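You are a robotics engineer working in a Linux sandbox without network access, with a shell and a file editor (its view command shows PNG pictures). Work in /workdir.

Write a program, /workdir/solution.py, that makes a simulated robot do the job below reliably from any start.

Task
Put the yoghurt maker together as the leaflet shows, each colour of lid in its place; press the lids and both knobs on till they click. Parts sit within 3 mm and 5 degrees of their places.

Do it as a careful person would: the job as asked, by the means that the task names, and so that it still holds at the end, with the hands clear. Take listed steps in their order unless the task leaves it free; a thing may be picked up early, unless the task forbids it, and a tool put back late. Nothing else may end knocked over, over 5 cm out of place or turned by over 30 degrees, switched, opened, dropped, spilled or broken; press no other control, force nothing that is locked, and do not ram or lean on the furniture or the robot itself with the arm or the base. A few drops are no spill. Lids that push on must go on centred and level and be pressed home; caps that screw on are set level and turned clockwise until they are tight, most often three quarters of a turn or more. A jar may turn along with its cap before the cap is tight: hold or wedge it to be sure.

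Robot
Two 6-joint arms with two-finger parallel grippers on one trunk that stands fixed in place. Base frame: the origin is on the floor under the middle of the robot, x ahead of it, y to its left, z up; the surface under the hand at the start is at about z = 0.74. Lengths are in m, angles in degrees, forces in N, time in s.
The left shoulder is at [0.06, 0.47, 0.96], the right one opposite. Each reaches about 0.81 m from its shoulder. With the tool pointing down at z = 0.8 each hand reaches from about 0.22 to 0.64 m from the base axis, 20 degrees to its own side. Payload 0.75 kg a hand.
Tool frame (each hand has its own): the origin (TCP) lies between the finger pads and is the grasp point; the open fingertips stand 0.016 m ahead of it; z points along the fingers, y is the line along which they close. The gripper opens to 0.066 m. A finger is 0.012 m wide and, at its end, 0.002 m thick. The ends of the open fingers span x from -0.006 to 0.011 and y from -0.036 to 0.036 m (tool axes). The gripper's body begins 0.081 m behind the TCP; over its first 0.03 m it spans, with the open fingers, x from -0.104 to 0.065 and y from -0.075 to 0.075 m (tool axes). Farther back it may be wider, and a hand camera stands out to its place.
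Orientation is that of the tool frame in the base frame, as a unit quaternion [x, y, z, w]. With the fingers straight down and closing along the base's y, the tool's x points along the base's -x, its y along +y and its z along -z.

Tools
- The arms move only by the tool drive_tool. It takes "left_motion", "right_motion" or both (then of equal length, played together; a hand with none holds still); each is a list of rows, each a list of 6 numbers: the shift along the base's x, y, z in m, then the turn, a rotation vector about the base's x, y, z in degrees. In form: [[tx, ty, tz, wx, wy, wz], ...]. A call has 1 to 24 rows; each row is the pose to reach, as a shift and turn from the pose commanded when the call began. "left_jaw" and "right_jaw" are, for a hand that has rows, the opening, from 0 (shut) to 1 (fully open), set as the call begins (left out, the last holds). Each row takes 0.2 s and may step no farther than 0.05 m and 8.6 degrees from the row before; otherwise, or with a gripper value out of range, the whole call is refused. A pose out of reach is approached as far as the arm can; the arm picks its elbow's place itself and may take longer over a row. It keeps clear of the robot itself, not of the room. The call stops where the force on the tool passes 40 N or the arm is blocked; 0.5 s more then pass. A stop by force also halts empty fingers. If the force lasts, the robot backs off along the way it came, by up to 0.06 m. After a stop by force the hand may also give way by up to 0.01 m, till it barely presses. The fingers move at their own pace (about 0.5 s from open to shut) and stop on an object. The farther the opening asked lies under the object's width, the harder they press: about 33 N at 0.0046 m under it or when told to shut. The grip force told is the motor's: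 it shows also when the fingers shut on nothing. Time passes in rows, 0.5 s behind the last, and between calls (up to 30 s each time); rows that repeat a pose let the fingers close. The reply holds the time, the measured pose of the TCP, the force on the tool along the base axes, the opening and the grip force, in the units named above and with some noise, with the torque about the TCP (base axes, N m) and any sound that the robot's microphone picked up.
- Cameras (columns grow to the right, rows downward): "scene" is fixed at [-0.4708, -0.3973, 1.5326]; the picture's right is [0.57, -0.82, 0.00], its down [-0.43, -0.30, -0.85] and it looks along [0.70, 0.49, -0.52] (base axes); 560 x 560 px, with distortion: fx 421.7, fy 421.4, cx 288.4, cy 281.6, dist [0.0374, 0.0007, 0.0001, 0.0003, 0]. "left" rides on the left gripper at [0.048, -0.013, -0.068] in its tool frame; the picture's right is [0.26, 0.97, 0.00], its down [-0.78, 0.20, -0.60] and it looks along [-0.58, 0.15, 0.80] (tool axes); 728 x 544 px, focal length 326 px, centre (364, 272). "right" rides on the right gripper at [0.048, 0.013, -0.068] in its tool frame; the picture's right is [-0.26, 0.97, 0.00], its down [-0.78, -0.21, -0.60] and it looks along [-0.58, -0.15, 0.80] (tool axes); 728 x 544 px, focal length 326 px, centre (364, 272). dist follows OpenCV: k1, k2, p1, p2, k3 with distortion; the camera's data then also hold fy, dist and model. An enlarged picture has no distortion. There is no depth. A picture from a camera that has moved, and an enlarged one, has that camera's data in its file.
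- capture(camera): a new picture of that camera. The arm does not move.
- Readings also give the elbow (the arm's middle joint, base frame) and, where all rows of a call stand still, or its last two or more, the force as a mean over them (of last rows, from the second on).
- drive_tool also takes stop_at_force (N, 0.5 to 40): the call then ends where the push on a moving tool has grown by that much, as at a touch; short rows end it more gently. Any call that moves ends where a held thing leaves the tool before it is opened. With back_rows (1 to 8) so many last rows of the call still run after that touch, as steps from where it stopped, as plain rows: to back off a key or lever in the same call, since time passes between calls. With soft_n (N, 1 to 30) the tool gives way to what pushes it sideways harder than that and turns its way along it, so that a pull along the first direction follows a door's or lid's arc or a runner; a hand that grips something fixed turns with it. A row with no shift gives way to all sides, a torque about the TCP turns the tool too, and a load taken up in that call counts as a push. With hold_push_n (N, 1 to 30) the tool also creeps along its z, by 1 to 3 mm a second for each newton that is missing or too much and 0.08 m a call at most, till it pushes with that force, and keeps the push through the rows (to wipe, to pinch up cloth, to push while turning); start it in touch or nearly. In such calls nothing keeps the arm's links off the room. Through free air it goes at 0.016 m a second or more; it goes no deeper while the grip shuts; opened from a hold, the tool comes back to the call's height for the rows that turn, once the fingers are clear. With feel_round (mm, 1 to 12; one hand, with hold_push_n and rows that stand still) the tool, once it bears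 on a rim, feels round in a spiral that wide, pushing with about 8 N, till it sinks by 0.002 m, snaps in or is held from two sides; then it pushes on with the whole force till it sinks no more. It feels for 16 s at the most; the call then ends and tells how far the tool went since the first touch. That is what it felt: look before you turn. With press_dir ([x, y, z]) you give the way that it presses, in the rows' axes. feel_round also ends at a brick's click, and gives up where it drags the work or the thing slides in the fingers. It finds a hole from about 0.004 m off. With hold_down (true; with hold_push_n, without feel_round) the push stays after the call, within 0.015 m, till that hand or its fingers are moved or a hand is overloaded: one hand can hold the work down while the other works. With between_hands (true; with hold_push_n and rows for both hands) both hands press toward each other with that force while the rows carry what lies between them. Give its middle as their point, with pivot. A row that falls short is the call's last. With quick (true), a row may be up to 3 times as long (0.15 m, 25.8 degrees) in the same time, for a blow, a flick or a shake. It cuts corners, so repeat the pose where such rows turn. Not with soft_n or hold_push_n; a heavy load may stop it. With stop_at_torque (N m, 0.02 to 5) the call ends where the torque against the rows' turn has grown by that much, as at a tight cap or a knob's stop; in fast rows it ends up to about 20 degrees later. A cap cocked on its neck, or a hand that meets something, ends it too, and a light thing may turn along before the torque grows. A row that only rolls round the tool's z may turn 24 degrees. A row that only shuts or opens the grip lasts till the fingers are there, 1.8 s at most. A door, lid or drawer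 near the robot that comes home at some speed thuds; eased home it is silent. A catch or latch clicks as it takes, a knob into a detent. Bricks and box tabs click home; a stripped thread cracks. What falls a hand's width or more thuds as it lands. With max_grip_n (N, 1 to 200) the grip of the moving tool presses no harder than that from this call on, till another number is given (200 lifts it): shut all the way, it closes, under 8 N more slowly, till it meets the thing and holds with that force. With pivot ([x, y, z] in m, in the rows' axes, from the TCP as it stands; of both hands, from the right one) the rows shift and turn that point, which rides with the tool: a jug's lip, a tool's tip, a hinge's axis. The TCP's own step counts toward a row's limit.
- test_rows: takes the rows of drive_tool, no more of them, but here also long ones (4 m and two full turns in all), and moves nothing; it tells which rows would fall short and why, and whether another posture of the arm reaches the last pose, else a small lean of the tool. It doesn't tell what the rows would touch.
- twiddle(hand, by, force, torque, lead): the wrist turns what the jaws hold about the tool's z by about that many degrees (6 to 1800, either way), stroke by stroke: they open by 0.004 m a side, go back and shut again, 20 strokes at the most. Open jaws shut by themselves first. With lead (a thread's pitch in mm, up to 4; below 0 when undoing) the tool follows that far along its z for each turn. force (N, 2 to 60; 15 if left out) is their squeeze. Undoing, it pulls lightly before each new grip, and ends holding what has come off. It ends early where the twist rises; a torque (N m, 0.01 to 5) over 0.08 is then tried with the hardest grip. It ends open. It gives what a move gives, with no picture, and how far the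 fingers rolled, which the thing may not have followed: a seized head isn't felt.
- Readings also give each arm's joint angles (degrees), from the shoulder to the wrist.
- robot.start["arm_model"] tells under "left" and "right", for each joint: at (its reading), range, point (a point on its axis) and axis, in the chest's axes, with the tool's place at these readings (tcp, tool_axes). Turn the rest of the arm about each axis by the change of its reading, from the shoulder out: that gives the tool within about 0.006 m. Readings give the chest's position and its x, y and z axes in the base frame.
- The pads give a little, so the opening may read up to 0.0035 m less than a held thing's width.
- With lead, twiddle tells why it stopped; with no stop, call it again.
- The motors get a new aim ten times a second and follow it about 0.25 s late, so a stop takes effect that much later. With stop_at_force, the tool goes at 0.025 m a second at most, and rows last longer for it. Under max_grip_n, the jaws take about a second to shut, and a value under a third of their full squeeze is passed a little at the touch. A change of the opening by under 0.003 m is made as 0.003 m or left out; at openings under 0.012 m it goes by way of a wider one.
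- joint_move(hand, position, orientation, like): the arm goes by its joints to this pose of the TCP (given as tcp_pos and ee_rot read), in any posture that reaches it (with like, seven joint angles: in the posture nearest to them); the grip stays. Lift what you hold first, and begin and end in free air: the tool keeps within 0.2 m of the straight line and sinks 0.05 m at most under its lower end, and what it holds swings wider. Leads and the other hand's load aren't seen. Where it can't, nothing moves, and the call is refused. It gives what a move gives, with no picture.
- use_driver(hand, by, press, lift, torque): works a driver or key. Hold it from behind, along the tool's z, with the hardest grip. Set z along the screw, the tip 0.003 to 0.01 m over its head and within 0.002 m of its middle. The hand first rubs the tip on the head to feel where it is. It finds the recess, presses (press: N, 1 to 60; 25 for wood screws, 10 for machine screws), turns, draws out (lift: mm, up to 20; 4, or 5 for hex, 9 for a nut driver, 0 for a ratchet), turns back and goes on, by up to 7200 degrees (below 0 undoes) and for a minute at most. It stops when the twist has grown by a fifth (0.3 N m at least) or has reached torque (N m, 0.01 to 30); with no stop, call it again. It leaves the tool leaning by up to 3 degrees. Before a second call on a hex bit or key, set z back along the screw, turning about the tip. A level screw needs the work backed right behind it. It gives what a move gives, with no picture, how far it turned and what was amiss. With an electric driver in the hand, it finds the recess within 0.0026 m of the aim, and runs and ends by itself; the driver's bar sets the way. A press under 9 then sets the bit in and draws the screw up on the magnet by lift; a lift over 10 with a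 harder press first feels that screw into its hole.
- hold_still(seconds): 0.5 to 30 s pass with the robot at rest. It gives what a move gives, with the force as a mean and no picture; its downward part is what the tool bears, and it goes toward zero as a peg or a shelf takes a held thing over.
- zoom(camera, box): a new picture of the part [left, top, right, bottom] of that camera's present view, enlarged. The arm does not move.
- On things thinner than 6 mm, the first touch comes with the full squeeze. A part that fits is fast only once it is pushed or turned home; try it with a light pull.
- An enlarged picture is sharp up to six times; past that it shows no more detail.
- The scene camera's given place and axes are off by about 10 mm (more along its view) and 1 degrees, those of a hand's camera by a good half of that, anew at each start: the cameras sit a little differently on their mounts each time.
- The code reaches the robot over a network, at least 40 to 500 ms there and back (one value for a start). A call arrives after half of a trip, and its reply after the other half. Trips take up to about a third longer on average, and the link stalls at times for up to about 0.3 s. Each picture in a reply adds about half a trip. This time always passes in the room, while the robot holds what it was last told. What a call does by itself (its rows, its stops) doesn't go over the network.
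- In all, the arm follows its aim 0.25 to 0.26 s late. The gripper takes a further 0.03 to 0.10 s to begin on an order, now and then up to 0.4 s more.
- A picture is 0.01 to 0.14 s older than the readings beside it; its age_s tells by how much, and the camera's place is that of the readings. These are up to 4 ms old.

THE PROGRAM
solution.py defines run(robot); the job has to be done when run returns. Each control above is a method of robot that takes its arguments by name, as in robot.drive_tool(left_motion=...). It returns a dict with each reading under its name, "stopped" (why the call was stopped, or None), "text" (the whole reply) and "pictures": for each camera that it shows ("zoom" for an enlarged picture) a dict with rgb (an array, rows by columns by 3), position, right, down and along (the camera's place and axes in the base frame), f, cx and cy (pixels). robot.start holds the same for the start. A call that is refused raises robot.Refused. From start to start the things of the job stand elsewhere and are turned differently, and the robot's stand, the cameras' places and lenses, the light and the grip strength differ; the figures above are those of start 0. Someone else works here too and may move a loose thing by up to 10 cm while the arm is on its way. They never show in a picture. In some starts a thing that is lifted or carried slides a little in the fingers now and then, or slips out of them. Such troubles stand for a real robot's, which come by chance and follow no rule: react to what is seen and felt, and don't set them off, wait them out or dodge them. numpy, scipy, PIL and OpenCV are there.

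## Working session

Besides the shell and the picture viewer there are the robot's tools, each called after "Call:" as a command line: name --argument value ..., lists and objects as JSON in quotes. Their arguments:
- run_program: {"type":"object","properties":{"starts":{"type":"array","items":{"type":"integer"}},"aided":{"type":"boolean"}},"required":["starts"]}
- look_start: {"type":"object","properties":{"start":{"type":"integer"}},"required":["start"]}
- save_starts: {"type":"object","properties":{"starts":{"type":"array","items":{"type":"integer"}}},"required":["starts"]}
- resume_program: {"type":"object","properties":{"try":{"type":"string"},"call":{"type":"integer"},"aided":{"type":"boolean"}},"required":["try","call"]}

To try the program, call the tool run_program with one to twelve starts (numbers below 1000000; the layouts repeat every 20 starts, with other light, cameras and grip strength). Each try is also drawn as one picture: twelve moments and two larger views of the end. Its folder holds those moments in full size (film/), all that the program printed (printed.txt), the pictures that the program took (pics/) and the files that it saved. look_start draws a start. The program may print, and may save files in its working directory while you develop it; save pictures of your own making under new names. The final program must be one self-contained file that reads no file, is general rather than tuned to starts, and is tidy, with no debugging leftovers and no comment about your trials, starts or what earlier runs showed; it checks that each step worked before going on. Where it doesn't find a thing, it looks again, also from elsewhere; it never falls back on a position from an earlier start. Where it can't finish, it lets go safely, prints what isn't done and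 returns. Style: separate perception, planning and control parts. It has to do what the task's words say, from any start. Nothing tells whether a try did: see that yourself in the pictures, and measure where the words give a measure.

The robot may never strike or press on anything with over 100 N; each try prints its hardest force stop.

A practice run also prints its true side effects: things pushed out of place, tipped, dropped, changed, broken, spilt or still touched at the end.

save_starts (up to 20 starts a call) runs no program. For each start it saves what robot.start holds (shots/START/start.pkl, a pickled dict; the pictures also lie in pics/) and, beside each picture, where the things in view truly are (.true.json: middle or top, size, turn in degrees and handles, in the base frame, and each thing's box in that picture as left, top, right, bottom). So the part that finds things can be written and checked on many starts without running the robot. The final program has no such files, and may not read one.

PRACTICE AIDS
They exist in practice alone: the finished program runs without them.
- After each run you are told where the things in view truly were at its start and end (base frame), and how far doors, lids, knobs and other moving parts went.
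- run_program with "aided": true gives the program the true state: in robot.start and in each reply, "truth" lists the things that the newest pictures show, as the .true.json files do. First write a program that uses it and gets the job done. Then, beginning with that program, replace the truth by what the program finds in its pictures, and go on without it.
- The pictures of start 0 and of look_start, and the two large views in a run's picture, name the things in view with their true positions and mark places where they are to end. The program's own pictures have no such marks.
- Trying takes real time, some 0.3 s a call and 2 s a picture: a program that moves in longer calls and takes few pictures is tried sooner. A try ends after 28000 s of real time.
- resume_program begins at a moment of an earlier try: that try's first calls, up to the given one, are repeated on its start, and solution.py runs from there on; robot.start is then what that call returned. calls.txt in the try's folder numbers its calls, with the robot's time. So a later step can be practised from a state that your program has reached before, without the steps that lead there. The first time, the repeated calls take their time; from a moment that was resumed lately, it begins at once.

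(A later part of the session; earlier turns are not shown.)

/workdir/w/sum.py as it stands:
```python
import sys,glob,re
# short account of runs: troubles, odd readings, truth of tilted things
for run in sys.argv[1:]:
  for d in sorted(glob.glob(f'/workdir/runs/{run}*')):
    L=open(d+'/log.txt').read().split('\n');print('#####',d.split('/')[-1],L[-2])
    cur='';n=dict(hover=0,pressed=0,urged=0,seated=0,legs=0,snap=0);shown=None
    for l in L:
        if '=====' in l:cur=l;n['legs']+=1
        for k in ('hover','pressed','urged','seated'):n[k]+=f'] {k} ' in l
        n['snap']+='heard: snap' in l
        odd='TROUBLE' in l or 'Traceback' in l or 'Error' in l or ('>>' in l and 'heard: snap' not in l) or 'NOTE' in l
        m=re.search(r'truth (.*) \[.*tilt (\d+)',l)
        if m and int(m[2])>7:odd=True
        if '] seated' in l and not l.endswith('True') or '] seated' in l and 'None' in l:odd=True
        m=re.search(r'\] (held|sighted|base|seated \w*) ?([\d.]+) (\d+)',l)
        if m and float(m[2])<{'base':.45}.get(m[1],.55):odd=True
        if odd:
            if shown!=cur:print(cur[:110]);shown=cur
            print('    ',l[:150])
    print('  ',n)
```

Call:
run_program --starts '[33,35,36,37,20,21,22,23]' --aided true

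```text
start 33: the program ran to its end; ended at 989 s after 624 calls; force stops 0; side effects: none; picture: runs/021_start33/film.png
truly, at the start (base frame, m): yoghurt maker middle [0.451, 0.032, 0.768], turned -95.0 degrees; stoneware jar middle [0.54, -0.29, 0.777], turned 180.0 degrees; stoneware jar middle [0.54, -0.36, 0.777], turned 180.0 degrees; stoneware jar middle [0.47, -0.29, 0.777], turned 180.0 degrees; stoneware jar middle [0.47, -0.36, 0.777], turned 180.0 degrees; stoneware jar middle [0.54, -0.22, 0.777], turned 180.0 degrees; stoneware jar middle [0.47, -0.22, 0.777], turned 180.0 degrees; stoneware jar middle [0.639, -0.254, 0.771], turned -19.0 degrees; yoghurt maker dome middle [0.463, 0.324, 0.775], turned -80.0 degrees; jar lid middle [0.4, -0.29, 0.752], turned 180.0 degrees; jar lid middle [0.33, -0.22, 0.752], turned 180.0 degrees; jar lid middle [0.4, -0.36, 0.752], turned 180.0 degrees; jar lid middle [0.33, -0.29, 0.752], turned 180.0 degrees; jar lid middle [0.4, -0.15, 0.752], turned 180.0 degrees; jar lid middle [0.4, -0.22, 0.752], turned 180.0 degrees; jar lid middle [0.33, -0.36, 0.752], turned 180.0 degrees
truly, at the end (base frame, m): yoghurt maker middle [0.45, 0.032, 0.768], turned -95.0 degrees; stoneware jar middle [0.413, 0.002, 0.801], turned -180.0 degrees; stoneware jar middle [0.472, 0.03, 0.801], turned -179.0 degrees; stoneware jar middle [0.477, 0.095, 0.801], turned -152.0 degrees; stoneware jar middle [0.418, 0.067, 0.801], turned -113.0 degrees; stoneware jar middle [0.466, -0.035, 0.801], turned -173.0 degrees; stoneware jar middle [0.53, 0.058, 0.801], turned -140.0 degrees; stoneware jar middle [0.525, -0.008, 0.801], turned 5.0 degrees; yoghurt maker dome middle [0.471, 0.029, 0.823],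 turned -123.0 degrees; jar lid middle [0.472, 0.03, 0.828], turned -129.0 degrees; jar lid middle [0.466, -0.035, 0.828], turned -177.0 degrees; jar lid middle [0.525, -0.008, 0.828], turned -176.0 degrees; jar lid middle [0.418, 0.067, 0.828], turned -135.0 degrees; jar lid middle [0.477, 0.095, 0.828], turned -131.0 degrees; jar lid middle [0.53, 0.058, 0.828], turned -139.0 degrees; jar lid middle [0.413, 0.002, 0.828], turned -163.0 degrees
Looking again: the jar has gone from its place.
The yoghurt maker is put together.

start 35: the program ran to its end; ended at 914 s after 603 calls; force stops 0; side effects: none; picture: runs/021_start35/film.png
truly, at the start (base frame, m): yoghurt maker middle [0.405, 0.018, 0.768], turned -89.0 degrees; stoneware jar middle [0.49, -0.29, 0.777], turned 180.0 degrees; stoneware jar middle [0.49, -0.36, 0.777], turned 180.0 degrees; stoneware jar middle [0.42, -0.29, 0.777], turned 180.0 degrees; stoneware jar middle [0.42, -0.36, 0.777], turned 180.0 degrees; stoneware jar middle [0.49, -0.22, 0.777], turned 180.0 degrees; stoneware jar middle [0.42, -0.22, 0.777], turned 180.0 degrees; stoneware jar middle [0.635, -0.365, 0.771], turned -179.0 degrees; yoghurt maker dome middle [0.362, 0.25, 0.775], turned 86.0 degrees; jar lid middle [0.35, -0.29, 0.752], turned 180.0 degrees; jar lid middle [0.28, -0.22, 0.752], turned 180.0 degrees; jar lid middle [0.35, -0.36, 0.752], turned 180.0 degrees; jar lid middle [0.28, -0.29, 0.752], turned 180.0 degrees; jar lid middle [0.35, -0.15, 0.752], turned 180.0 degrees; jar lid middle [0.35, -0.22, 0.752], turned 180.0 degrees; jar lid middle [0.28, -0.36, 0.752], turned 180.0 degrees
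truly, at the end (base frame, m): yoghurt maker middle [0.405, 0.018, 0.768], turned -89.0 degrees; stoneware jar middle [0.425, 0.084, 0.801], turned 161.0 degrees; stoneware jar middle [0.37, 0.05, 0.801], turned -149.0 degrees; stoneware jar middle [0.428, -0.046, 0.801], turned -157.0 degrees; stoneware jar middle [0.426, 0.019, 0.801], turned -169.0 degrees; stoneware jar middle [0.371, -0.015, 0.801], turned 158.0 degrees; stoneware jar middle [0.483, 0.052, 0.801], turned -120.0 degrees; stoneware jar middle [0.485, -0.012, 0.801], turned -141.0 degrees; yoghurt maker dome middle [0.426, 0.019, 0.823], turned 72.0 degrees; jar lid middle [0.426, 0.019, 0.828], turned -172.0 degrees; jar lid middle [0.425, 0.084, 0.828], turned 138.0 degrees; jar lid middle [0.485, -0.012, 0.828], turned 162.0 degrees; jar lid middle [0.37, 0.05, 0.828], turned -165.0 degrees; jar lid middle [0.428, -0.046, 0.828], turned -178.0 degrees; jar lid middle [0.483, 0.052, 0.828], turned 154.0 degrees; jar lid middle [0.371, -0.015, 0.828], turned -162.0 degrees
Looking again: the jar has gone from its place.
The yoghurt maker is put together.

start 36: the program ran to its end; ended at 1076 s after 650 calls; force stops 0; side effects: none; picture: runs/021_start36/film.png
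truly, at the start (base frame, m): yoghurt maker middle [0.448, 0.035, 0.768], turned -90.0 degrees; stoneware jar middle [0.54, -0.29, 0.777], turned 180.0 degrees; stoneware jar middle [0.54, -0.36, 0.777], turned 180.0 degrees; stoneware jar middle [0.47, -0.29, 0.777], turned 180.0 degrees; stoneware jar middle [0.47, -0.36, 0.777], turned 180.0 degrees; stoneware jar middle [0.54, -0.22, 0.777], turned 180.0 degrees; stoneware jar middle [0.47, -0.22, 0.777], turned 180.0 degrees; stoneware jar middle [0.672, -0.41, 0.771], turned -67.0 degrees; yoghurt maker dome middle [0.446, 0.286, 0.775], turned -68.0 degrees; jar lid middle [0.4, -0.29, 0.752], turned 180.0 degrees; jar lid middle [0.33, -0.22, 0.752], turned 180.0 degrees; jar lid middle [0.4, -0.36, 0.752], turned 180.0 degrees; jar lid middle [0.33, -0.29, 0.752], turned 180.0 degrees; jar lid middle [0.4, -0.15, 0.752], turned 180.0 degrees; jar lid middle [0.4, -0.22, 0.752], turned 180.0 degrees; jar lid middle [0.33, -0.36, 0.752], turned 180.0 degrees
truly, at the end (base frame, m): yoghurt maker middle [0.447, 0.034, 0.768], turned -90.0 degrees; stoneware jar middle [0.468, 0.1, 0.801], turned -132.0 degrees; stoneware jar middle [0.412, 0.066, 0.801], turned -137.0 degrees; stoneware jar middle [0.469, 0.034, 0.801], turned -153.0 degrees; stoneware jar middle [0.47, -0.031, 0.801], turned -158.0 degrees; stoneware jar middle [0.413, 0.001, 0.801], turned 169.0 degrees; stoneware jar middle [0.525, 0.068, 0.801], turned -141.0 degrees; stoneware jar middle [0.526, 0.002, 0.801], turned -27.0 degrees; yoghurt maker dome middle [0.469, 0.035, 0.823], turned -90.0 degrees; jar lid middle [0.469, 0.034, 0.828], turned -134.0 degrees; jar lid middle [0.468, 0.1, 0.828], turned -141.0 degrees; jar lid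 middle [0.526, 0.002, 0.828], turned -117.0 degrees; jar lid middle [0.412, 0.066, 0.828], turned -133.0 degrees; jar lid middle [0.47, -0.031, 0.828], turned 172.0 degrees; jar lid middle [0.525, 0.068, 0.828], turned -133.0 degrees; jar lid middle [0.413, 0.001, 0.828], turned -174.0 degrees
The yoghurt maker is put together.

start 37: the program ran to its end; ended at 1464 s after 731 calls; force stops 0; side effects: none; picture: runs/021_start37/film.png
truly, at the start (base frame, m): yoghurt maker middle [0.443, 0.172, 0.768], turned -89.0 degrees; stoneware jar middle [0.54, -0.14, 0.777], turned -180.0 degrees; stoneware jar middle [0.54, -0.21, 0.777], turned -180.0 degrees; stoneware jar middle [0.47, -0.14, 0.777], turned -180.0 degrees; stoneware jar middle [0.47, -0.21, 0.777], turned -180.0 degrees; stoneware jar middle [0.54, -0.07, 0.777], turned -180.0 degrees; stoneware jar middle [0.47, -0.07, 0.777], turned -180.0 degrees; stoneware jar middle [0.54, 0.0, 0.777], turned -180.0 degrees; yoghurt maker dome middle [0.462, 0.434, 0.775], turned -83.0 degrees; jar lid middle [0.4, -0.14, 0.752], turned -180.0 degrees; jar lid middle [0.33, -0.07, 0.752], turned 180.0 degrees; jar lid middle [0.4, -0.21, 0.752], turned -180.0 degrees; jar lid middle [0.33, -0.14, 0.752], turned 180.0 degrees; jar lid middle [0.4, 0.0, 0.752], turned -180.0 degrees; jar lid middle [0.4, -0.07, 0.752], turned -180.0 degrees; jar lid middle [0.33, -0.21, 0.752], turned 180.0 degrees
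truly, at the end (base frame, m): yoghurt maker middle [0.443, 0.172, 0.768], turned -89.0 degrees; stoneware jar middle [0.409, 0.139, 0.801], turned -114.0 degrees; stoneware jar middle [0.464, 0.173, 0.801], turned -125.0 degrees; stoneware jar middle [0.466, 0.107, 0.801], turned -117.0 degrees; stoneware jar middle [0.52, 0.207, 0.801], turned -135.0 degrees; stoneware jar middle [0.463, 0.238, 0.801], turned -142.0 degrees; stoneware jar middle [0.521, 0.141, 0.801], turned -139.0 degrees; stoneware jar middle [0.407, 0.204, 0.801], turned -150.0 degrees; yoghurt maker dome middle [0.464, 0.172, 0.823], turned -113.0 degrees; jar lid middle [0.464, 0.173, 0.828], turned -141.0 degrees; jar lid middle [0.463, 0.238, 0.828], turned -146.0 degrees; jar lid middle [0.521, 0.141, 0.828], turned -145.0 degrees; jar lid middle [0.52, 0.207, 0.828], turned -141.0 degrees; jar lid middle [0.466, 0.107, 0.828], turned -156.0 degrees; jar lid middle [0.407, 0.204, 0.828], turned -151.0 degrees; jar lid middle [0.409, 0.139, 0.828], turned -134.0 degrees
Looking again: the lid has gone from its place.
The yoghurt maker is put together.

start 20: the program ran to its end; ended at 1163 s after 690 calls; force stops 0; side effects: none; picture: runs/021_start20/film.png
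truly, at the start (base frame, m): yoghurt maker middle [0.461, 0.069, 0.768], turned -89.0 degrees; stoneware jar middle [0.54, -0.24, 0.777], turned 180.0 degrees; stoneware jar middle [0.54, -0.31, 0.777], turned 180.0 degrees; stoneware jar middle [0.47, -0.24, 0.777], turned 180.0 degrees; stoneware jar middle [0.47, -0.31, 0.777], turned 180.0 degrees; stoneware jar middle [0.54, -0.17, 0.777], turned 180.0 degrees; stoneware jar middle [0.47, -0.17, 0.777], turned 180.0 degrees; stoneware jar middle [0.696, -0.214, 0.771], turned -126.0 degrees; yoghurt maker dome middle [0.475, 0.343, 0.775], turned -169.0 degrees; jar lid middle [0.4, -0.24, 0.752], turned 180.0 degrees; jar lid middle [0.33, -0.17, 0.752], turned 180.0 degrees; jar lid middle [0.4, -0.31, 0.752], turned 180.0 degrees; jar lid middle [0.33, -0.24, 0.752], turned 180.0 degrees; jar lid middle [0.4, -0.1, 0.752], turned 180.0 degrees; jar lid middle [0.4, -0.17, 0.752], turned 180.0 degrees; jar lid middle [0.33, -0.31, 0.752], turned 180.0 degrees
truly, at the end (base frame, m): yoghurt maker middle [0.46, 0.069, 0.768], turned -89.0 degrees; stoneware jar middle [0.481, 0.136, 0.801], turned -124.0 degrees; stoneware jar middle [0.427, 0.035, 0.801], turned -149.0 degrees; stoneware jar middle [0.538, 0.104, 0.801], turned -127.0 degrees; stoneware jar middle [0.484, 0.004, 0.801], turned -165.0 degrees; stoneware jar middle [0.482, 0.07, 0.801], turned -137.0 degrees; stoneware jar middle [0.539, 0.039, 0.801], turned -142.0 degrees; stoneware jar middle [0.425, 0.102, 0.801], turned -90.0 degrees; yoghurt maker dome middle [0.483, 0.07, 0.823], turned 164.0 degrees; jar lid middle [0.482, 0.07, 0.828], turned -129.0 degrees; jar lid middle [0.481, 0.136, 0.828], turned -147.0 degrees; jar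 lid middle [0.427, 0.035, 0.828], turned -164.0 degrees; jar lid middle [0.425, 0.102, 0.828], turned -136.0 degrees; jar lid middle [0.484, 0.004, 0.828], turned 169.0 degrees; jar lid middle [0.538, 0.104, 0.828], turned -142.0 degrees; jar lid middle [0.539, 0.039, 0.828], turned -136.0 degrees
Looking again: the jar has gone from its place.
The yoghurt maker is put together.

start 21: the program ran to its end; ended at 1313 s after 723 calls; force stops 1, the hardest at 40 N; side effects: none; picture: runs/021_start21/film.png
truly, at the start (base frame, m): yoghurt maker middle [0.398, 0.078, 0.768], turned -83.0 degrees; stoneware jar middle [0.49, -0.24, 0.777], turned 180.0 degrees; stoneware jar middle [0.49, -0.31, 0.777], turned 180.0 degrees; stoneware jar middle [0.42, -0.24, 0.777], turned 180.0 degrees; stoneware jar middle [0.42, -0.31, 0.777], turned 180.0 degrees; stoneware jar middle [0.49, -0.17, 0.777], turned 180.0 degrees; stoneware jar middle [0.42, -0.17, 0.777], turned 180.0 degrees; stoneware jar middle [0.502, -0.095, 0.777], turned 75.0 degrees; yoghurt maker dome middle [0.361, 0.359, 0.775], turned 24.0 degrees; jar lid middle [0.35, -0.24, 0.752], turned 180.0 degrees; jar lid middle [0.28, -0.17, 0.752], turned 180.0 degrees; jar lid middle [0.35, -0.31, 0.752], turned 180.0 degrees; jar lid middle [0.28, -0.24, 0.752], turned 180.0 degrees; jar lid middle [0.35, -0.1, 0.752], turned 180.0 degrees; jar lid middle [0.35, -0.17, 0.752], turned 180.0 degrees; jar lid middle [0.28, -0.31, 0.752], turned 180.0 degrees
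truly, at the end (base frame, m): yoghurt maker middle [0.398, 0.079, 0.768], turned -83.0 degrees; stoneware jar middle [0.42, 0.081, 0.801], turned -127.0 degrees; stoneware jar middle [0.369, 0.042, 0.801], turned -166.0 degrees; stoneware jar middle [0.413, 0.145, 0.801], turned -144.0 degrees; stoneware jar middle [0.361, 0.107, 0.801], turned -119.0 degrees; stoneware jar middle [0.472, 0.12, 0.801], turned -128.0 degrees; stoneware jar middle [0.48, 0.055, 0.801], turned -140.0 degrees; stoneware jar middle [0.429, 0.017, 0.801], turned 87.0 degrees; yoghurt maker dome middle [0.42, 0.083, 0.823], turned -1.0 degrees; jar lid middle [0.42, 0.081, 0.828], turned -130.0 degrees; jar lid middle [0.413, 0.145, 0.828], turned -142.0 degrees; jar lid middle [0.369, 0.042, 0.828], turned -163.0 degrees; jar lid middle [0.361, 0.107, 0.828], turned -121.0 degrees; jar lid middle [0.429, 0.017, 0.828], turned 170.0 degrees; jar lid middle [0.472, 0.12, 0.828], turned -130.0 degrees; jar lid middle [0.48, 0.055, 0.828], turned -136.0 degrees
Looking again: the jar has slipped from the fingers.
The yoghurt maker is put together.

start 22: the program ran to its end; ended at 975 s after 606 calls; force stops 0; side effects: none; picture: runs/021_start22/film.png
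truly, at the start (base frame, m): yoghurt maker middle [0.451, 0.031, 0.768], turned -92.0 degrees; stoneware jar middle [0.54, -0.29, 0.777], turned 180.0 degrees; stoneware jar middle [0.54, -0.36, 0.777], turned 180.0 degrees; stoneware jar middle [0.47, -0.29, 0.777], turned 180.0 degrees; stoneware jar middle [0.47, -0.36, 0.777], turned 180.0 degrees; stoneware jar middle [0.54, -0.22, 0.777], turned 180.0 degrees; stoneware jar middle [0.47, -0.22, 0.777], turned 180.0 degrees; stoneware jar middle [0.54, -0.15, 0.777], turned 180.0 degrees; yoghurt maker dome middle [0.456, 0.304, 0.775], turned -176.0 degrees; jar lid middle [0.4, -0.29, 0.752], turned 180.0 degrees; jar lid middle [0.33, -0.22, 0.752], turned 180.0 degrees; jar lid middle [0.4, -0.36, 0.752], turned 180.0 degrees; jar lid middle [0.33, -0.29, 0.752], turned 180.0 degrees; jar lid middle [0.4, -0.15, 0.752], turned 180.0 degrees; jar lid middle [0.4, -0.22, 0.752], turned 180.0 degrees; jar lid middle [0.33, -0.36, 0.752], turned 180.0 degrees
truly, at the end (base frame, m): yoghurt maker middle [0.45, 0.03, 0.768], turned -92.0 degrees; stoneware jar middle [0.474, 0.095, 0.801], turned -141.0 degrees; stoneware jar middle [0.416, 0.063, 0.801], turned -136.0 degrees; stoneware jar middle [0.471, 0.029, 0.801], turned -178.0 degrees; stoneware jar middle [0.526, -0.005, 0.801], turned -161.0 degrees; stoneware jar middle [0.414, -0.002, 0.801], turned 156.0 degrees; stoneware jar middle [0.53, 0.061, 0.801], turned -133.0 degrees; stoneware jar middle [0.47, -0.036, 0.801], turned 180.0 degrees; yoghurt maker dome middle [0.472, 0.03, 0.823], turned 160.0 degrees; jar lid middle [0.471, 0.029, 0.828], turned -144.0 degrees; jar lid middle [0.47, -0.036, 0.828], turned -174.0 degrees; jar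 lid middle [0.526, -0.005, 0.828], turned -130.0 degrees; jar lid middle [0.416, 0.063, 0.828], turned -131.0 degrees; jar lid middle [0.474, 0.095, 0.828], turned -117.0 degrees; jar lid middle [0.53, 0.061, 0.828], turned -138.0 degrees; jar lid middle [0.414, -0.002, 0.828], turned -164.0 degrees
Looking again: the jar has gone from its place.
The yoghurt maker is put together.

start 23: the program ran to its end; ended at 1299 s after 700 calls; force stops 0; side effects: none; picture: runs/021_start23/film.png
truly, at the start (base frame, m): yoghurt maker middle [0.383, 0.093, 0.768], turned -86.0 degrees; stoneware jar middle [0.49, -0.24, 0.777], turned 180.0 degrees; stoneware jar middle [0.49, -0.31, 0.777], turned 180.0 degrees; stoneware jar middle [0.42, -0.24, 0.777], turned 180.0 degrees; stoneware jar middle [0.42, -0.31, 0.777], turned 180.0 degrees; stoneware jar middle [0.49, -0.17, 0.777], turned 180.0 degrees; stoneware jar middle [0.42, -0.17, 0.777], turned 180.0 degrees; stoneware jar middle [0.49, -0.1, 0.777], turned 180.0 degrees; yoghurt maker dome middle [0.43, 0.325, 0.775], turned -90.0 degrees; jar lid middle [0.35, -0.24, 0.752], turned 180.0 degrees; jar lid middle [0.28, -0.17, 0.752], turned 180.0 degrees; jar lid middle [0.35, -0.31, 0.752], turned 180.0 degrees; jar lid middle [0.28, -0.24, 0.752], turned 180.0 degrees; jar lid middle [0.35, -0.1, 0.752], turned 180.0 degrees; jar lid middle [0.35, -0.17, 0.752], turned 180.0 degrees; jar lid middle [0.28, -0.31, 0.752], turned 180.0 degrees
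truly, at the end (base frame, m): yoghurt maker middle [0.383, 0.092, 0.768], turned -86.0 degrees; stoneware jar middle [0.4, 0.16, 0.801], turned -137.0 degrees; stoneware jar middle [0.345, 0.122, 0.801], turned -132.0 degrees; stoneware jar middle [0.404, 0.095, 0.801], turned -131.0 degrees; stoneware jar middle [0.351, 0.057, 0.801], turned -178.0 degrees; stoneware jar middle [0.458, 0.131, 0.801], turned -127.0 degrees; stoneware jar middle [0.462, 0.066, 0.801], turned -138.0 degrees; stoneware jar middle [0.409, 0.028, 0.801], turned -177.0 degrees; yoghurt maker dome middle [0.404, 0.094, 0.823], turned -121.0 degrees; jar lid middle [0.404, 0.095, 0.828], turned -114.0 degrees; jar lid middle [0.4, 0.16, 0.828], turned -136.0 degrees; jar lid middle [0.351, 0.057, 0.828], turned -161.0 degrees; jar lid middle [0.345, 0.122, 0.828], turned -124.0 degrees; jar lid middle [0.409, 0.028, 0.828], turned -177.0 degrees; jar lid middle [0.458, 0.131, 0.828], turned -121.0 degrees; jar lid middle [0.462, 0.066, 0.828], turned -134.0 degrees
The yoghurt maker is put together.
```

```bash
cd /workdir; python3 w/sum.py 021 | cut -c1-200
```

```text
##### 021_start20 [ 690 1163.4] real 1697.38 cpu 101.06 MB 597
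[ 223  390.4] ===== jar 5 terracotta right tilt 16.00 from [ 538.14 -311.06  746.14] spot None
     [ 226  397.9] sighted 0.19 58 [-10.71 -11.51  -9.94] 736.20 None
     [ 228  400.1] TROUBLE the jar has gone from its place
[ 642 1091.0] ===== dome knob green left tilt 8.00 from [335.97 -18.29 740.  ] spot None
     [ 666 1129.6] NOTE centring [-1.34  1.7  -0.3 ]
     [ 677 1143.8] NOTE centring [ 1.47 -1.02  0.01]
   {'hover': 17, 'pressed': 18, 'urged': 8, 'seated': 20, 'legs': 28, 'snap': 9}
##### 021_start21 [ 723 1312.9] real 1779.15 cpu 129.02 MB 578
[ 205  387.9] ===== jar 2 terracotta right tilt 0.00 from [ 488.44 -166.84  745.43] spot [ 0.28 -0.1   0.75]
     [ 216  407.1]    >> drive_tool ['stopped in row 5 (right hand): the held thing left the tool; the commanded pose is now the measured one']
     [ 217  408.5] TROUBLE the jar has slipped from the fingers
[ 633 1163.0] ===== dome clear left tilt 0.00 from [355.55 361.19 740.21] spot None
     [ 664 1208.3]    >> drive_tool ['stopped in row 13 (left hand): the force on the tool passed its limit at 40 N (the readings are from after the stop);
   {'hover': 18, 'pressed': 17, 'urged': 7, 'seated': 18, 'legs': 27, 'snap': 9}
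##### 021_start22 [ 606  975.0] real 1369.48 cpu 95.33 MB 566
[  58  104.8] ===== timer knob black right tilt 8.00 from [ 328.36 -151.12  744.7 ] spot None
     [  80  146.2] seated snap 1.00 20 [-0.15  0.12 -0.12] 0.21 None True
[ 117  201.8] ===== jar 2 terracotta right tilt 0.00 from [ 469.28 -219.6   745.4 ] spot [ 0.31 -0.05  0.74]
     [ 119  206.7] sighted 0.14 40 [  1.72 -13.89  -2.68] 742.72 None
     [ 121  208.9] TROUBLE the jar has gone from its place
[ 561  908.4] ===== dome knob green right tilt 24.00 from [ 468.34 -149.7   744.74] spot None
     [ 588  949.9] NOTE centring [-0.98 -1.36  0.1 ]
   {'hover': 19, 'pressed': 17, 'urged': 4, 'seated': 20, 'legs': 22, 'snap': 9}
##### 021_start23 [ 700 1298.9] real 1831.28 cpu 92.99 MB 561
[ 650 1220.4] ===== dome knob green left tilt 12.00 from [ 279.71 -101.95  745.39] spot None
     [ 687 1278.2] NOTE centring [-1.49  0.59 -0.31]
   {'hover': 19, 'pressed': 19, 'urged': 7, 'seated': 19, 'legs': 27, 'snap': 9}
##### 021_start33 [ 624  989.0] real 1411.12 cpu 124.52 MB 579
[ 287  479.4] ===== jar 3 terracotta left tilt 4.00 from [304.14 -50.14 740.  ] spot None
     [ 290  487.8] sighted 0.17 55 [ 4.82 -4.05  7.94] 747.94 terracotta
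     [ 292  490.0] TROUBLE the jar has gone from its place
[ 387  635.9] ===== lid of jar 2 yellow right tilt 0.00 from [ 392.31 -220.14  746.25] spot [ 0.32 -0.08  0.74
     [ 399  653.8] held 0.44 93 [ -2.97  -0.3    0.31   0.69 -10.19  -0.  ] 47.70
     [ 399  653.8] held 0.44 90 [ -3.15  -0.28   0.52   0.45 -11.47  -0.  ] 47.70
     [ 400  656.2]       truth jar lid [328. -80. 862.] tilt 11 yaw -160.00
     [ 401  661.2]       truth jar lid [327. -79. 757.] tilt 11 yaw -161.00
     [ 402  662.4]       truth jar lid [326. -80. 751.] tilt 11 yaw -160.00
   {'hover': 18, 'pressed': 17, 'urged': 4, 'seated': 18, 'legs': 22, 'snap': 9}
##### 021_start35 [ 603  914.0] real 1354.81 cpu 117.56 MB 553
[ 100  171.9] ===== timer knob black right tilt 4.00 from [ 274.41 -148.97  745.75] spot None
     [ 125  224.9] seated snap 1.00 33 [-0.14  0.21 -0.28] 0.05 None True
[ 311  488.0] ===== jar 3 terracotta left tilt 4.00 from [259.15 -64.17 740.  ] spot None
     [ 314  496.5] sighted 0.16 53 [0.25 0.43 0.72] 740.72 terracotta
     [ 316  498.4] TROUBLE the jar has gone from its place
   {'hover': 18, 'pressed': 17, 'urged': 4, 'seated': 19, 'legs': 20, 'snap': 9}
##### 021_start36 [ 650 1076.2] real 1537.39 cpu 117.50 MB 562
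   {'hover': 20, 'pressed': 17, 'urged': 7, 'seated': 18, 'legs': 21, 'snap': 9}
##### 021_start37 [ 731 1463.3] real 2020.26 cpu 104.09 MB 563
[  58  126.9] ===== timer knob black left tilt 4.00 from [335.71  -0.75 746.45] spot None
     [  85  181.3] seated snap 0.91 31 [-0.25  0.02 -0.11] 0.36 None True
[ 430  877.4] ===== lid of jar 2 yellow left tilt 20.00 from [405.11 -71.85 746.77] spot None
     [ 432  882.9] sighted 0.12 27 [ 1.53 -1.82  5.43] 752.20 white
     [ 434  886.8] TROUBLE the lid has gone from its place
   {'hover': 17, 'pressed': 17, 'urged': 3, 'seated': 19, 'legs': 30, 'snap': 9}
```

```bash
cd /workdir && sed -n '/^\[ 205 /,/^\[ 24[0-9] /p' runs/021_start21/log.txt | grep -v "] part" | cut -c1-200; echo; sed -n '/^\[ 633 .*=====/,$p' runs/021_start21/log.txt | cut -c1-260; echo; sed -n '/^\[ 387 .*=====/,/^\[ 43[0-9] .*=====/p' runs/021_start33/log.txt | cut -c1-200
```

```text
[ 205  387.9] base 0.65 965 [ 0.05  0.16 -0.02 -0.03 -0.04  0.04]
[ 205  387.9] seated  0.87 337 [-0.64  0.13  0.01] 0.47 terracotta True
[ 205  387.9] ===== jar 2 terracotta right tilt 0.00 from [ 488.44 -166.84  745.43] spot [ 0.28 -0.1   0.75]
[ 207  393.2] sighted 0.83 268 [0.38 0.57 0.76] 746.19 terracotta
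[ 207  393.2] mind 0.00 0
[ 208  395.5] above [ 0.29 -0.54  4.71]
[ 209  397.6] down [1.01 0.02 4.06]
[ 214  403.1] settled [0.17 0.34 0.98]
[ 215  404.8] gripped 44.80 33.10
[ 216  407.1]    >> drive_tool ['stopped in row 5 (right hand): the held thing left the tool; the commanded pose is now the measured one']
[ 217  408.5] TROUBLE the jar has slipped from the fingers
[ 219  411.3] base 0.63 913 [-0.2   0.14 -0.2   0.05 -0.09 -0.22]

[ 633 1163.0] ===== dome clear left tilt 0.00 from [355.55 361.19 740.21] spot None
[ 635 1167.6] sighted 0.84 291 [0.14 0.21 0.4 ] 740.61 clear
[ 635 1167.6] mind 0.00 0
[ 636 1170.0] above [ 1.31 -1.48  3.24]
[ 637 1171.4] down [ 2.02 -1.33  2.21]
[ 639 1173.8] settled [ 0.23 -0.24 -0.06]
[ 640 1174.9] gripped 7.00 33.00
[ 643 1180.1] held 0.74 131 [ 0.6   0.04 -0.61 -0.14 -0.39 -0.  ] 7.00
[ 643 1180.1] base 0.57 729 [ 0.25 -0.14  0.38  0.03 -0.22 -0.08]
[ 648 1187.1] hover [ 0.17 -2.72 13.31]
[ 661 1200.2] aimed [ 1.16 -1.84 15.1 ] 0.28
[ 662 1201.4] dipped [ 0.5  -1.73  8.76] 0.36 [0.2 0.3 1.5]
[ 663 1204.6] urged [-1.55  0.59  3.79] 1.01 [-3.   2.2 -3.3]
[ 664 1208.3]    >> drive_tool ['stopped in row 13 (left hand): the force on the tool passed its limit at 40 N (the readings are from after the stop); the commanded pose is now the measured one']
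[ 664 1208.3] pressed 4 [1.75 2.1  1.21] 0.15 [-4.3  5.7 -1.4] 7.00
[ 668 1212.2] base 0.55 812 [ 0.81  0.75 -0.01  0.17  0.03 -0.22]
[ 668 1212.2] seated  0.82 234 [-0.21  1.19  0.07] 0.36 clear True
[ 668 1212.2] ===== dome knob green right tilt 0.00 from [417.4  -97.29 746.29] spot [ 0.28 -0.02  0.74]
[ 671 1222.0] sighted 0.94 139 [0.96 0.86 0.44] 746.73 green
[ 671 1222.0] mind 0.57 157
[ 672 1224.5] above [0.88 0.06 4.2 ]
[ 673 1226.3] down [-0.66  1.02  4.09]
[ 677 1230.9] settled [-0.13 -0.46 -0.13]
[ 678 1232.1] gripped 30.40 32.60
[ 681 1236.8] held 0.80 110 [-0.83 -0.12 -0.2   0.02  0.28  0.  ] 30.20
[ 681 1236.8] mind 0.57 382
[ 684 1246.2] put [ 0.25  0.18 -0.11] [1.5 3.2 6.7]
[ 686 1250.2] ===== dome knob green left tilt 0.00 from [275.25 -19.82 740.  ] spot None
[ 690 1262.0] sighted 0.90 130 [-0.83  0.74 -0.54] 739.46 green
[ 690 1262.0] mind 0.77 103
[ 691 1264.5] above [ 0.02 -1.95  3.21]
[ 692 1266.1] down [ 2.07 -3.44  4.67]
[ 698 1272.8] settled [-0.8   2.12 -2.77]
[ 699 1274.0] above [ 1.53 -1.6   2.05]
[ 700 1276.0] down [-1.48  1.23 -3.75]
[ 706 1282.8] settled [ 0.53 -0.9   2.49]
[ 707 1284.5] gripped 30.20 33.10
[ 710 1290.1] held 0.88 112 [-1.35  0.31 -1.2   0.05 -0.13 -0.  ] 30.20
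[ 710 1290.1] base 0.55 672 [-0.13  0.18 -0.22  0.05  0.14  0.07]
[ 710 1290.1] under 0.94 176 [-0.13  1.1  -0.1 ]
[ 712 1294.6] hover [ 0.13 -0.23 17.56]
[ 713 1295.6] aimed [ 1.04 -1.26 16.63] 0.59
[ 714 1296.8] dipped [-0.88  0.87  4.35] 0.80 [-5.6  5.6  0.7]
[ 715 1300.2]    >> drive_tool ['heard: snap']
[ 715 1300.2] pressed 30 [-0.24 -0.   -0.93] 0.34 [-3.8  3.5 -1.1] 30.20
[ 719 1304.7] base 0.55 826 [-0.06 -0.1  -0.18  0.05  0.16 -0.  ]
[ 719 1304.7] seated snap 0.90 134 [-0.3   0.95 -1.18] 0.52 green True
[ 721 1307.4] base 0.57 793 [-0.12 -0.15  0.19 -0.03  0.12 -0.03]
[ 721 1307.4] seated snap 0.91 179 [-0.35  0.77  0.17] 0.37 clear True
[ 723 1312.9] real 1779.15 cpu 129.02 MB 578

[ 387  635.9] ===== lid of jar 2 yellow right tilt 0.00 from [ 392.31 -220.14  746.25] spot [ 0.32 -0.08  0.74]
[ 389  641.0] sighted 0.77 178 [0.9  0.5  0.48] 746.73 yellow
[ 389  641.0] mind 0.85 68
[ 390  643.1] above [2.55 1.91 4.07]
[ 391  644.4] down [0.97 2.   1.96]
[ 395  648.3] settled [-0.39 -1.03  0.11]
[ 396  649.8] gripped 47.70 33.00
[ 399  653.8] held 0.44 93 [ -2.97  -0.3    0.31   0.69 -10.19  -0.  ] 47.70
[ 399  653.8] held 0.44 90 [ -3.15  -0.28   0.52   0.45 -11.47  -0.  ] 47.70
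[ 399  653.8] mind 0.66 591
[ 400  656.2]       truth jar lid [328. -80. 862.] tilt 11 yaw -160.00
[ 401  661.2]       truth jar lid [327. -79. 757.] tilt 11 yaw -161.00
[ 402  662.4]       truth jar lid [326. -80. 751.] tilt 11 yaw -160.00
[ 403  663.5]       truth jar lid [326. -81. 748.] tilt 5 yaw -161.00
[ 403  663.5] put [-0.98 -1.15 -0.53] [-1.5 -1.9  7.8]
[ 404  664.3]       truth jar lid [325. -80. 746.] tilt 0 yaw -161.00
[ 405  666.1] ===== lid of jar 2 yellow left tilt 16.00 from [319.02 -81.15 740.  ] spot None
[ 408  674.8] sighted 0.89 188 [-1.27  1.96  0.19] 740.19 yellow
[ 408  674.8] mind 0.90 65
[ 409  676.8] above [-1.43  1.99  2.02]
[ 411  679.1] down [-0.6  -0.2   1.77]
[ 416  684.0] settled [ 0.67 -1.1   1.44]
[ 417  685.5] gripped 47.70 33.20
[ 420  689.9] held 0.89 159 [-1.2   0.1  -0.15  0.09  0.18 -0.  ] 47.70
[ 420  689.9] base 0.61 590 [ 0.02  0.12  0.19 -0.28  0.07  0.14]
[ 420  689.9] under 0.00 0 [0. 0. 0.]
[ 422  693.4] hover [ 1.1   0.53 15.27]
[ 425  695.8] aimed [ 1.19 -1.26 15.34] 0.39
[ 426  696.9] dipped [ 0.73 -0.97  4.96] 0.52 [-1.4  1.   3. ]
[ 427  700.1]    >> drive_tool ['heard: snap']
[ 427  700.1] pressed 30 [ 0.08 -0.1  -1.32] 0.32 [-8.2  7.5 -0.5] 47.70
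[ 431  703.8] base 0.55 721 [-0.   -0.14  0.56 -0.33  0.02 -0.09]
[ 431  703.8] seated snap 0.81 159 [-0.02  0.25 -0.09] 0.10 yellow True
[ 431  703.8] ===== lid of jar 1 white right tilt 20.00 from [ 392.04 -289.74  745.95] spot None
```

```bash
cd /workdir && cat w/j1.py; python3 w/j1.py 021_start21 left 643 666 | cut -c1-220
```

```text
from core import *
import sys
run,side,a,b=sys.argv[1],sys.argv[2],int(sys.argv[3]),int(sys.argv[4])
d,L,F=load(run)
ch=Chain(L[0]['r'],side);prev=None
for i in range(a,b+1):
    r=L[i]['r']
    if L[i]['name']!='drive_tool':continue
    q=ch.solve(tool_reading(r,side),np.radians(r[side+'_joint angles'])[JOINTS])
    rows=np.array(L[i]['k'][side+'_motion'])
    cmd=None
    if prev is not None:
        tw=rows[-1]*np.repeat([1,DEG],3);p=ch.forward(prev);cmd=ch.solve(twisted(p,tw,p[:3,3]),prev)-prev
        print(i,len(rows),'cmd',cmd/DEG,'did',(q-prev)/DEG,'tcp',(ch.forward(q)-ch.forward(prev))[:3,3]/MM,np.array(r[side+'_wrist_force']))
    else:print(q/DEG)
    prev=q
[47.73 40.11 62.83  0.56 76.1   1.53]
645 1 cmd [-0.41  0.79  0.13 -0.2  -0.92  0.19] did [-0.33  0.94  0.07  0.1  -0.8  -0.  ] tcp [ 2.8  1.  -9.1] [-0.4  1.4  1.1]
646 1 cmd [ 0.5  -1.34  0.03 -0.29 -0.1   0.2 ] did [ 0.19 -0.02  0.03 -0.74 -0.19  0.52] tcp [0.9 0.1 0. ] [ 2.9 -2.7 -3.1]
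647 1 cmd [-0.09 -0.4  -0.15  0.44  0.38 -0.41] did [ 0.04 -0.    0.    0.15  0.31  0.01] tcp [-1.4  0.2  0. ] [ 4.8 -4.9 -4.7]
648 1 cmd [-0.31 -0.41 -0.16  0.3  -0.41 -0.34] did [-0.08 -0.21  0.01  0.71 -0.49 -0.26] tcp [ 0.1 -2.6  2. ] [ 6.2 -6.7 -5.4]
649 1 cmd [ 0.13  0.7  -0.08 -0.36  0.24  0.21] did [-0.06 -0.06  0.04  0.    0.01 -0.06] tcp [0.3 0.5 0.3] [ 3.1 -3.7 -2.9]
650 1 cmd [ 0.    0.   -0.   -0.25  0.05  0.01] did [ 0.    0.04 -0.06 -0.64  0.05  0.01] tcp [ 1.6  1.4 -0.1] [ 2.4 -2.3 -3.2]
651 1 cmd [-0.    0.   -0.    0.4   0.06 -0.01] did [ 0.02 -0.01 -0.31  0.2   0.73  0.02] tcp [-1.4  0.2  1.6] [-3.2  4.  -4.2]
652 1 cmd [-0.   -0.   -0.    0.14 -0.38 -0.  ] did [-0.04  0.04 -0.11  0.34 -0.59 -0.01] tcp [ 1.1 -2.4  0.2] [ 4.1 -4.4 -1.6]
653 1 cmd [ 0.    0.    0.   -0.33  0.49  0.01] did [ 0.04 -0.13  0.24 -0.16 -0.16  0.07] tcp [-0.1  0.4  0. ] [ 4.4 -4.8 -2.7]
654 1 cmd [ 0.    0.    0.   -0.07  0.24  0.  ] did [-0.03  0.04  0.13  0.07  0.81 -0.15] tcp [-2.3  2.6 -1.1] [-3.1  2.  -4.8]
655 1 cmd [ 0.   -0.   -0.01 -0.05 -0.67 -0.  ] did [ 0.01  0.06 -0.14 -0.2  -0.33  0.16] tcp [ 1.6 -0.9  0.2] [-2.3  3.2 -3.5]
656 1 cmd [-0.   -0.   -0.    0.38 -0.21 -0.01] did [ 0.02 -0.15  0.25  0.03 -0.86 -0.1 ] tcp [ 1.2 -1.7  0.2] [ 3.2 -3.6 -3.1]
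657 1 cmd [-0.    0.    0.    0.06  0.41 -0.  ] did [-0.04  0.01 -0.05  0.36  0.26 -0.02] tcp [-1.1 -0.1  0.2] [ 3.4 -4.7 -2.6]
658 1 cmd [ 0.    0.    0.   -0.33  0.2   0.01] did [ 0.02  0.01 -0.05 -0.07  0.44  0.04] tcp [-0.9  1.   0.1] [ 0.9 -0.4 -3.1]
659 1 cmd [ 0.   -0.   -0.   -0.21 -0.35  0.01] did [ 0.   -0.   -0.02 -0.64  0.05  0.01] tcp [1.5 1.5 0.1] [-3.3  3.5 -3.1]
660 1 cmd [-0.   -0.   -0.    0.43 -0.22 -0.01] did [-0.    0.02 -0.07  0.12 -0.51  0.01] tcp [ 1.1 -1.8  0.2] [ 3.1 -4.  -2.7]
661 1 cmd [-0.    0.    0.    0.3   0.46 -0.01] did [-0.01 -0.04  0.08  0.41  0.27 -0.01] tcp [-1.8  0.1 -0.1] [-1.1  1.2 -2.2]
662 2 cmd [ 0.    2.13 -0.18 -0.09 -0.13  0.  ] did [ 0.02  0.64  0.08  0.04 -0.36  0.01] tcp [-0.3 -0.2 -6.4] [0.2 0.3 1.5]
663 12 cmd [-0.   -0.54  0.19  0.   -0.3  -0.  ] did [-0.05  0.39  0.28  0.08  0.05 -0.08] tcp [-1.3  1.7 -5.1] [-3.   2.2 -3.3]
664 13 cmd [ 0.19 -0.69  2.2  -0.37 -2.45  0.29] did [-0.12 -0.73  1.82 -0.49 -2.14  0.1 ] tcp [ 1.9  2.1 -2.4] [-4.3  5.7 -1.4]
665 1 cmd [0. 0. 0. 0. 0. 0.] did [ 0.08 -0.05  0.46 -0.05 -0.51 -0.01] tcp [-0.7 -0.1 -1.8] [ 4.1 -4.7 -1.4]
666 2 cmd [ 0.   -2.11 -2.1   0.    3.26 -0.02] did [ 0.03 -1.14 -1.66 -0.18  3.26  0.08] tcp [-0.8  1.4 18.9] [ 1.3  0.1 -4.9]
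```

```bash
cd /workdir && for d in runs/01[6-9]_* runs/02*; do awk -v d=$d '/=====/{c=$0} /passed its limit|blocked/{print d, substr(c,15,60), "|", substr($0,1,14), prev} {prev=substr($0,15,80)}' $d/log.txt; done; echo; for d in runs/01[8-9]_* runs/02*; do awk -v d=$d '/=====/{c=($0 ~ /===== dome clear/)} c&&/aimed|dipped|urged|pressed/{s=s " |" substr($0,14,44)} END{print substr(d,6), s}' $d/log.txt; done | sed 's/  */ /g' | cut -c1-260
```

```text
runs/019_start17 ===== lid of jar 1 white left tilt 0.00 from [329.34   8.67  | [ 491  914.4]        truth jar lid [320.   8. 752.] tilt 0 yaw -162.00
runs/020_start13 ===== jar 4 terracotta right tilt TURN from [ 448.15 -386.65 | [  43  920.7]  ===== jar 4 terracotta right tilt TURN from [ 448.15 -386.65  769.74] spot [ 0.5
runs/021_start21 ===== dome clear left tilt 0.00 from [355.55 361.19 740.21]  | [ 664 1208.3]  urged [-1.55  0.59  3.79] 1.01 [-3.   2.2 -3.3]

018_start1 
018_start11 
018_start12 
018_start5 
018_start6 
018_start7 
018_start8 
018_start9 
019_start13 
019_start14 | aimed [-0.38 0.19 7.88] 0.43 | dipped [-0.67 1.09 4.76] 0.58 [ 0.9 -0.1 | pressed 4 [-0.99 1.55 0.86] 0.16 [ 3. -2
019_start15 | aimed [ 0.59 -0.39 10.66] 0.23 | dipped [0.35 0.33 6.5 ] 0.54 [0.4 1.2 2.1] | urged [-0.93 0.95 0.78] 0.95 [-7.3 8. - | pressed 4 [-0.48 0.25 0.03] 0.05 [ 2. -1
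019_start16 | aimed [ 0.15 -0.4 7.11] 0.28 | dipped [-0.78 1.22 0.35] 0.34 [-5.9 7. | pressed 4 [-0.99 0.94 0.37] 0.18 [ 3.3 -3
019_start17 | aimed [ 0.28 -0.11 10.92] 0.39 | dipped [-1.67 0.76 1.79] 1.13 [-5.8 5.3 | pressed 4 [ 0.76 -0.18 0.41] 0.27 [ 4.3 -2
019_start18 | aimed [ 0.97 -0.19 11.1 ] 0.21 | dipped [0.24 0.43 4.5 ] 0.65 [-0.2 -1. 1. | pressed 4 [-0.22 -0.63 0.31] 0.11 [-3.4 3
019_start19 | aimed [0.78 0.1 8.62] 0.18 | dipped [-0.12 2.13 2.66] 0.66 [ 0.1 -0.7 | pressed 4 [-0.41 1.84 0.58] 0.11 [-5.8 4
020_start13 | aimed [ 1.48 -1.72 16.08] 0.30 | dipped [-1.29 0.73 6.13] 0.95 [-12.1 14. | urged [-0.64 -0.05 3.62] 0.83 [ 3.7 -4.1 - | pressed 4 [-0.04 0.06 3.61] 0.12 [-5.4 7 | pressed 8 [ 0.86 -1.21 0.78] 0.38 [ 6.7 -5
021_start20 | aimed [ 1.54 -1.07 14.08] 0.02 | dipped [-1.24 1.34 2.53] 1.19 [-7.3 6.8 | pressed 4 [-0.71 1.71 0.19] 0.24 [-7.5 7
021_start21 | aimed [ 1.16 -1.84 15.1 ] 0.28 | dipped [ 0.5 -1.73 8.76] 0.36 [0.2 0.3 1. | urged [-1.55 0.59 3.79] 1.01 [-3. 2.2 - | pressed 4 [1.75 2.1 1.21] 0.15 [-4.3 5.7 
021_start22 | aimed [ 0.79 -1.09 13.44] 0.68 | dipped [-0.06 -0.26 3.33] 1.14 [-0.9 1.4 | pressed 4 [-0.76 0.19 0.98] 0.29 [-3.9 2
021_start23 | aimed [ 1.48 -0.85 13.02] 0.32 | dipped [ 0.8 -0.89 6.24] 0.51 [-2.1 0.5 | urged [-0.55 1.02 3.94] 1.00 [-6.4 4.5 - | pressed 4 [ 1.89 -1.69 3.77] 0.77 [ 3.5 -4 | pressed 8 [ 1.44 -1.3 3.67] 0.22 [-7.5 7 | aimed [ 0.68 -1.46 11.03] 0.37 | dipped 
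021_start33 | aimed [ 0.84 -0.56 13.16] 0.26 | dipped [ 1.08 -0.82 11.46] 0.15 [-3.6 3.8 | urged [-0.62 1.28 4.53] 0.77 [ 3.2 -3. - | pressed 4 [0.11 1.36 1.04] 0.09 [-3.5 3.8 
021_start35 | aimed [-0.06 -0.85 10.04] 0.31 | dipped [-0.71 0.56 3.35] 0.86 [ 1.7 -2.1 | pressed 4 [-0.93 -0.2 0.5 ] 0.12 [-0.5 0
021_start36 | aimed [ 1.42 -1.92 16.1 ] 0.22 | dipped [-1.02 1.07 1.15] 1.59 [-4.1 4.5 | pressed 4 [ 0.72 -0.34 0.65] 0.28 [ 8.8 -
021_start37 | aimed [ 2.06 -1.15 13.79] 0.11 | dipped [-0.13 -1.03 3.22] 0.97 [-3.7 2.7 | pressed 4 [ 0.44 -0.71 0.69] 0.09 [ 3.5 -2
```

```bash
cd /workdir && sed -n '/===== dome clear/,$p' runs/021_start23/log.txt | cut -c1-200 | head -40; sed -n '/===== dome clear/,$p' runs/020_start13/log.txt | cut -c1-200 | head -20; grep "^\[  43" runs/020_start13/log.txt; python3 w/j1.py 021_start23 left 625 650 | cut -c1-200
```

```text
[ 589 1113.7] ===== dome clear left tilt 0.00 from [430.02 321.98 740.47] spot None
[ 591 1118.3] sighted 0.74 258 [0.87 0.8  0.66] 741.13 clear
[ 591 1118.3] mind 0.81 34
[ 592 1121.1] above [ 1.15 -1.83  4.2 ]
[ 593 1122.6] down [ 1.9  -2.32  1.74]
[ 597 1127.3] settled [0.36 0.16 0.53]
[ 598 1128.6] gripped 6.90 29.10
[ 601 1133.6] held 0.72 125 [-1.63  0.4  -0.49  0.02 -0.56  0.  ] 6.90
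[ 601 1133.6] base 0.50 619 [ 0.13 -0.36 -0.01  0.03 -0.03  0.07]
[ 605 1140.2] hover [-0.71 -2.31 13.06]
[ 613 1148.8] aimed [ 1.48 -0.85 13.02] 0.32
[ 614 1150.1] dipped [ 0.8  -0.89  6.24] 0.51 [-2.1  0.5  0.7]
[ 615 1153.4] urged [-0.55  1.02  3.94] 1.00 [-6.4  4.5 -2.8]
[ 616 1156.9] pressed 4 [ 1.89 -1.69  3.77] 0.77 [ 3.5 -4.7  4.4] 7.20
[ 617 1160.4] pressed 8 [ 1.44 -1.3   3.67] 0.22 [-7.5  7.3  5. ] 7.20
[ 620 1163.5] held 0.77 139 [-0.16  0.29  3.21 -0.27 -0.09 -0.  ] 7.20
[ 620 1163.5] base 0.50 620 [ 0.15  0.05  0.04  0.04 -0.03 -0.06]
[ 622 1168.2] hover [-2.11  0.18 11.65]
[ 625 1171.5] aimed [ 0.68 -1.46 11.03] 0.37
[ 626 1172.8] dipped [-1.52  1.51  2.65] 1.01 [-2.2  4.8 -1.1]
[ 627 1176.0] pressed 4 [-0.91  0.54  0.74] 0.35 [-1.9  2.3 -1.2] 7.20
[ 631 1180.0] base 0.49 731 [ 0.09  0.13 -0.15  0.05 -0.05  0.1 ]
[ 631 1180.0] seated  0.81 232 [-0.7   0.46  0.1 ] 0.34 clear True
[ 631 1180.0] ===== dome knob green right tilt 0.00 from [ 418.69 -101.5   746.29] spot [ 0.28 -0.1   0.75]
[ 634 1190.0] sighted 0.94 138 [-0.95  2.08  0.13] 746.42 green
[ 634 1190.0] mind 0.65 116
[ 635 1192.7] above [2.46 0.92 3.63]
[ 636 1194.4] down [2.33 1.14 3.44]
[ 641 1200.5] settled [ 0.36 -1.27 -0.79]
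[ 642 1201.8] gripped 30.60 28.80
[ 645 1206.5] held 0.83 113 [ 0.19 -0.25 -0.8   0.    0.29  0.  ] 30.60
[ 645 1206.5] mind 0.65 367
[ 648 1216.2] put [0.13 0.01 0.45] [ 0.6  1.4 12.8]
[ 650 1220.4] ===== dome knob green left tilt 12.00 from [ 279.71 -101.95  745.39] spot None
[ 653 1229.6] sighted 0.82 132 [-1.08  0.98 -1.17] 744.22 green
[ 653 1229.6] mind 0.00 0
[ 654 1231.9] above [2.17 1.35 2.4 ]
[ 656 1234.8] down [2.22 0.4  3.38]
[ 662 1242.1] settled [ 1.04 -1.54  1.74]
[ 663 1243.4] gripped 30.30 29.30
[ 274 1276.8] ===== dome clear left tilt 12.00 from [457.49 322.65 739.74] spot None
[ 277 1284.3] sighted 0.85 303 [-0.25  1.19  0.34] 740.09 clear
[ 277 1284.3] mind 0.00 0
[ 278 1285.9] above [-2.68  1.07  1.44]
[ 280 1288.0] down [1.13 0.87 2.13]
[ 282 1290.0] settled [0.28 1.08 0.55]
[ 283 1291.0] gripped 7.10 31.80
[ 286 1295.8] held 0.78 149 [ 0.61 -0.42 -0.87  0.01 -0.53 -0.  ] 7.10
[ 286 1295.8] base 0.61 705 [ 0.93 -0.14 -0.18 -0.09 -0.2   0.09]
[ 291 1302.1] hover [ 0.36  0.98 13.38]
[ 298 1307.7] aimed [ 1.48 -1.72 16.08] 0.30
[ 299 1308.7] dipped [-1.29  0.73  6.13] 0.95 [-12.1  14.   -0.9]
[ 300 1311.7] urged [-0.64 -0.05  3.62] 0.83 [ 3.7 -4.1 -0.1]
[ 301 1315.0] pressed 4 [-0.04  0.06  3.61] 0.12 [-5.4  7.  -1.2] 7.10
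[ 302 1318.2] pressed 8 [ 0.86 -1.21  0.78] 0.38 [ 6.7 -5.2  2.3] 7.10
[ 306 1321.4] base 0.63 868 [ 0.06  0.   -0.11 -0.12 -0.23 -0.02]
[ 306 1321.4] seated  0.82 235 [ 0.81 -0.39  0.29] 0.51 clear True
[ 306 1321.4] ===== dome knob green right tilt 24.00 from [ 463.   -150.15  745.92] spot None
[ 309 1329.5] sighted 0.93 126 [ 0.32 -0.77  0.71] 746.63 green
[ 309 1329.5] mind 0.57 110
[  43  920.7]    >> drive_tool ['right hand out of reach, approached as far as the arm can: row 15 (row 15: joint 2, 5 at its end (1 is at the shoulder); short by 0.016 m and 1.0 degrees)', 'stopped in row 16 (right hand): the force on the tool passed its limit at 40 N (the readings are from after the stop); the commanded pose is now the measured one']
[47.86 37.38 69.43 -1.2  74.29  1.86]
626 2 cmd [-0.    1.68 -0.12  0.2  -0.16 -0.01] did [-0.08  1.04 -0.17  0.06  0.37 -0.09] tcp [-1.   1.8 -8.4] [-2.2  4.8 -1.1]
627 12 cmd [-0.11 -1.31  2.05  0.22 -2.29 -0.21] did [ 0.01 -0.94  2.05  0.03 -2.4  -0.07] tcp [-0.6  0.3 -1.9] [-1.9  2.3 -1.2]
628 1 cmd [0. 0. 0. 0. 0. 0.] did [-0.01  0.1  -0.13  0.11 -0.02 -0.05] tcp [ 0.2 -0.6 -0.3] [ 2.  -2.7 -0.8]
629 1 cmd [-0.   -1.95 -1.75 -0.04  2.75  0.15] did [ 0.05 -0.92 -1.13 -0.05  2.46  0.03] tcp [-1.1  0.9 13.9] [-1.1  0.2 -4.5]
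630 4 cmd [-1.59 -2.55  1.27 -0.11  2.24 -1.66] did [-1.47 -2.99  0.57 -0.18  2.34 -1.36] tcp [ 4.9 14.7 23.8] [ 5.3 -5.5 -2.2]
632 12 cmd [-33.49 -48.8   51.96  -0.6   -3.74  -0.05] did [-32.86 -49.38  49.73  -0.48  -1.99   0.04] tcp [-87.8 303.7  86.5] [ 6.4 -1.7  1.2]Traceback (most recent call last):
  File "/workdir/w/j1.py", line 10, in <module>
    rows=np.array(L[i]['k'][side+'_motion'])
                  ~~~~~~~~~^^^^^^^^^^^^^^^^
KeyError: 'left_motion'
```

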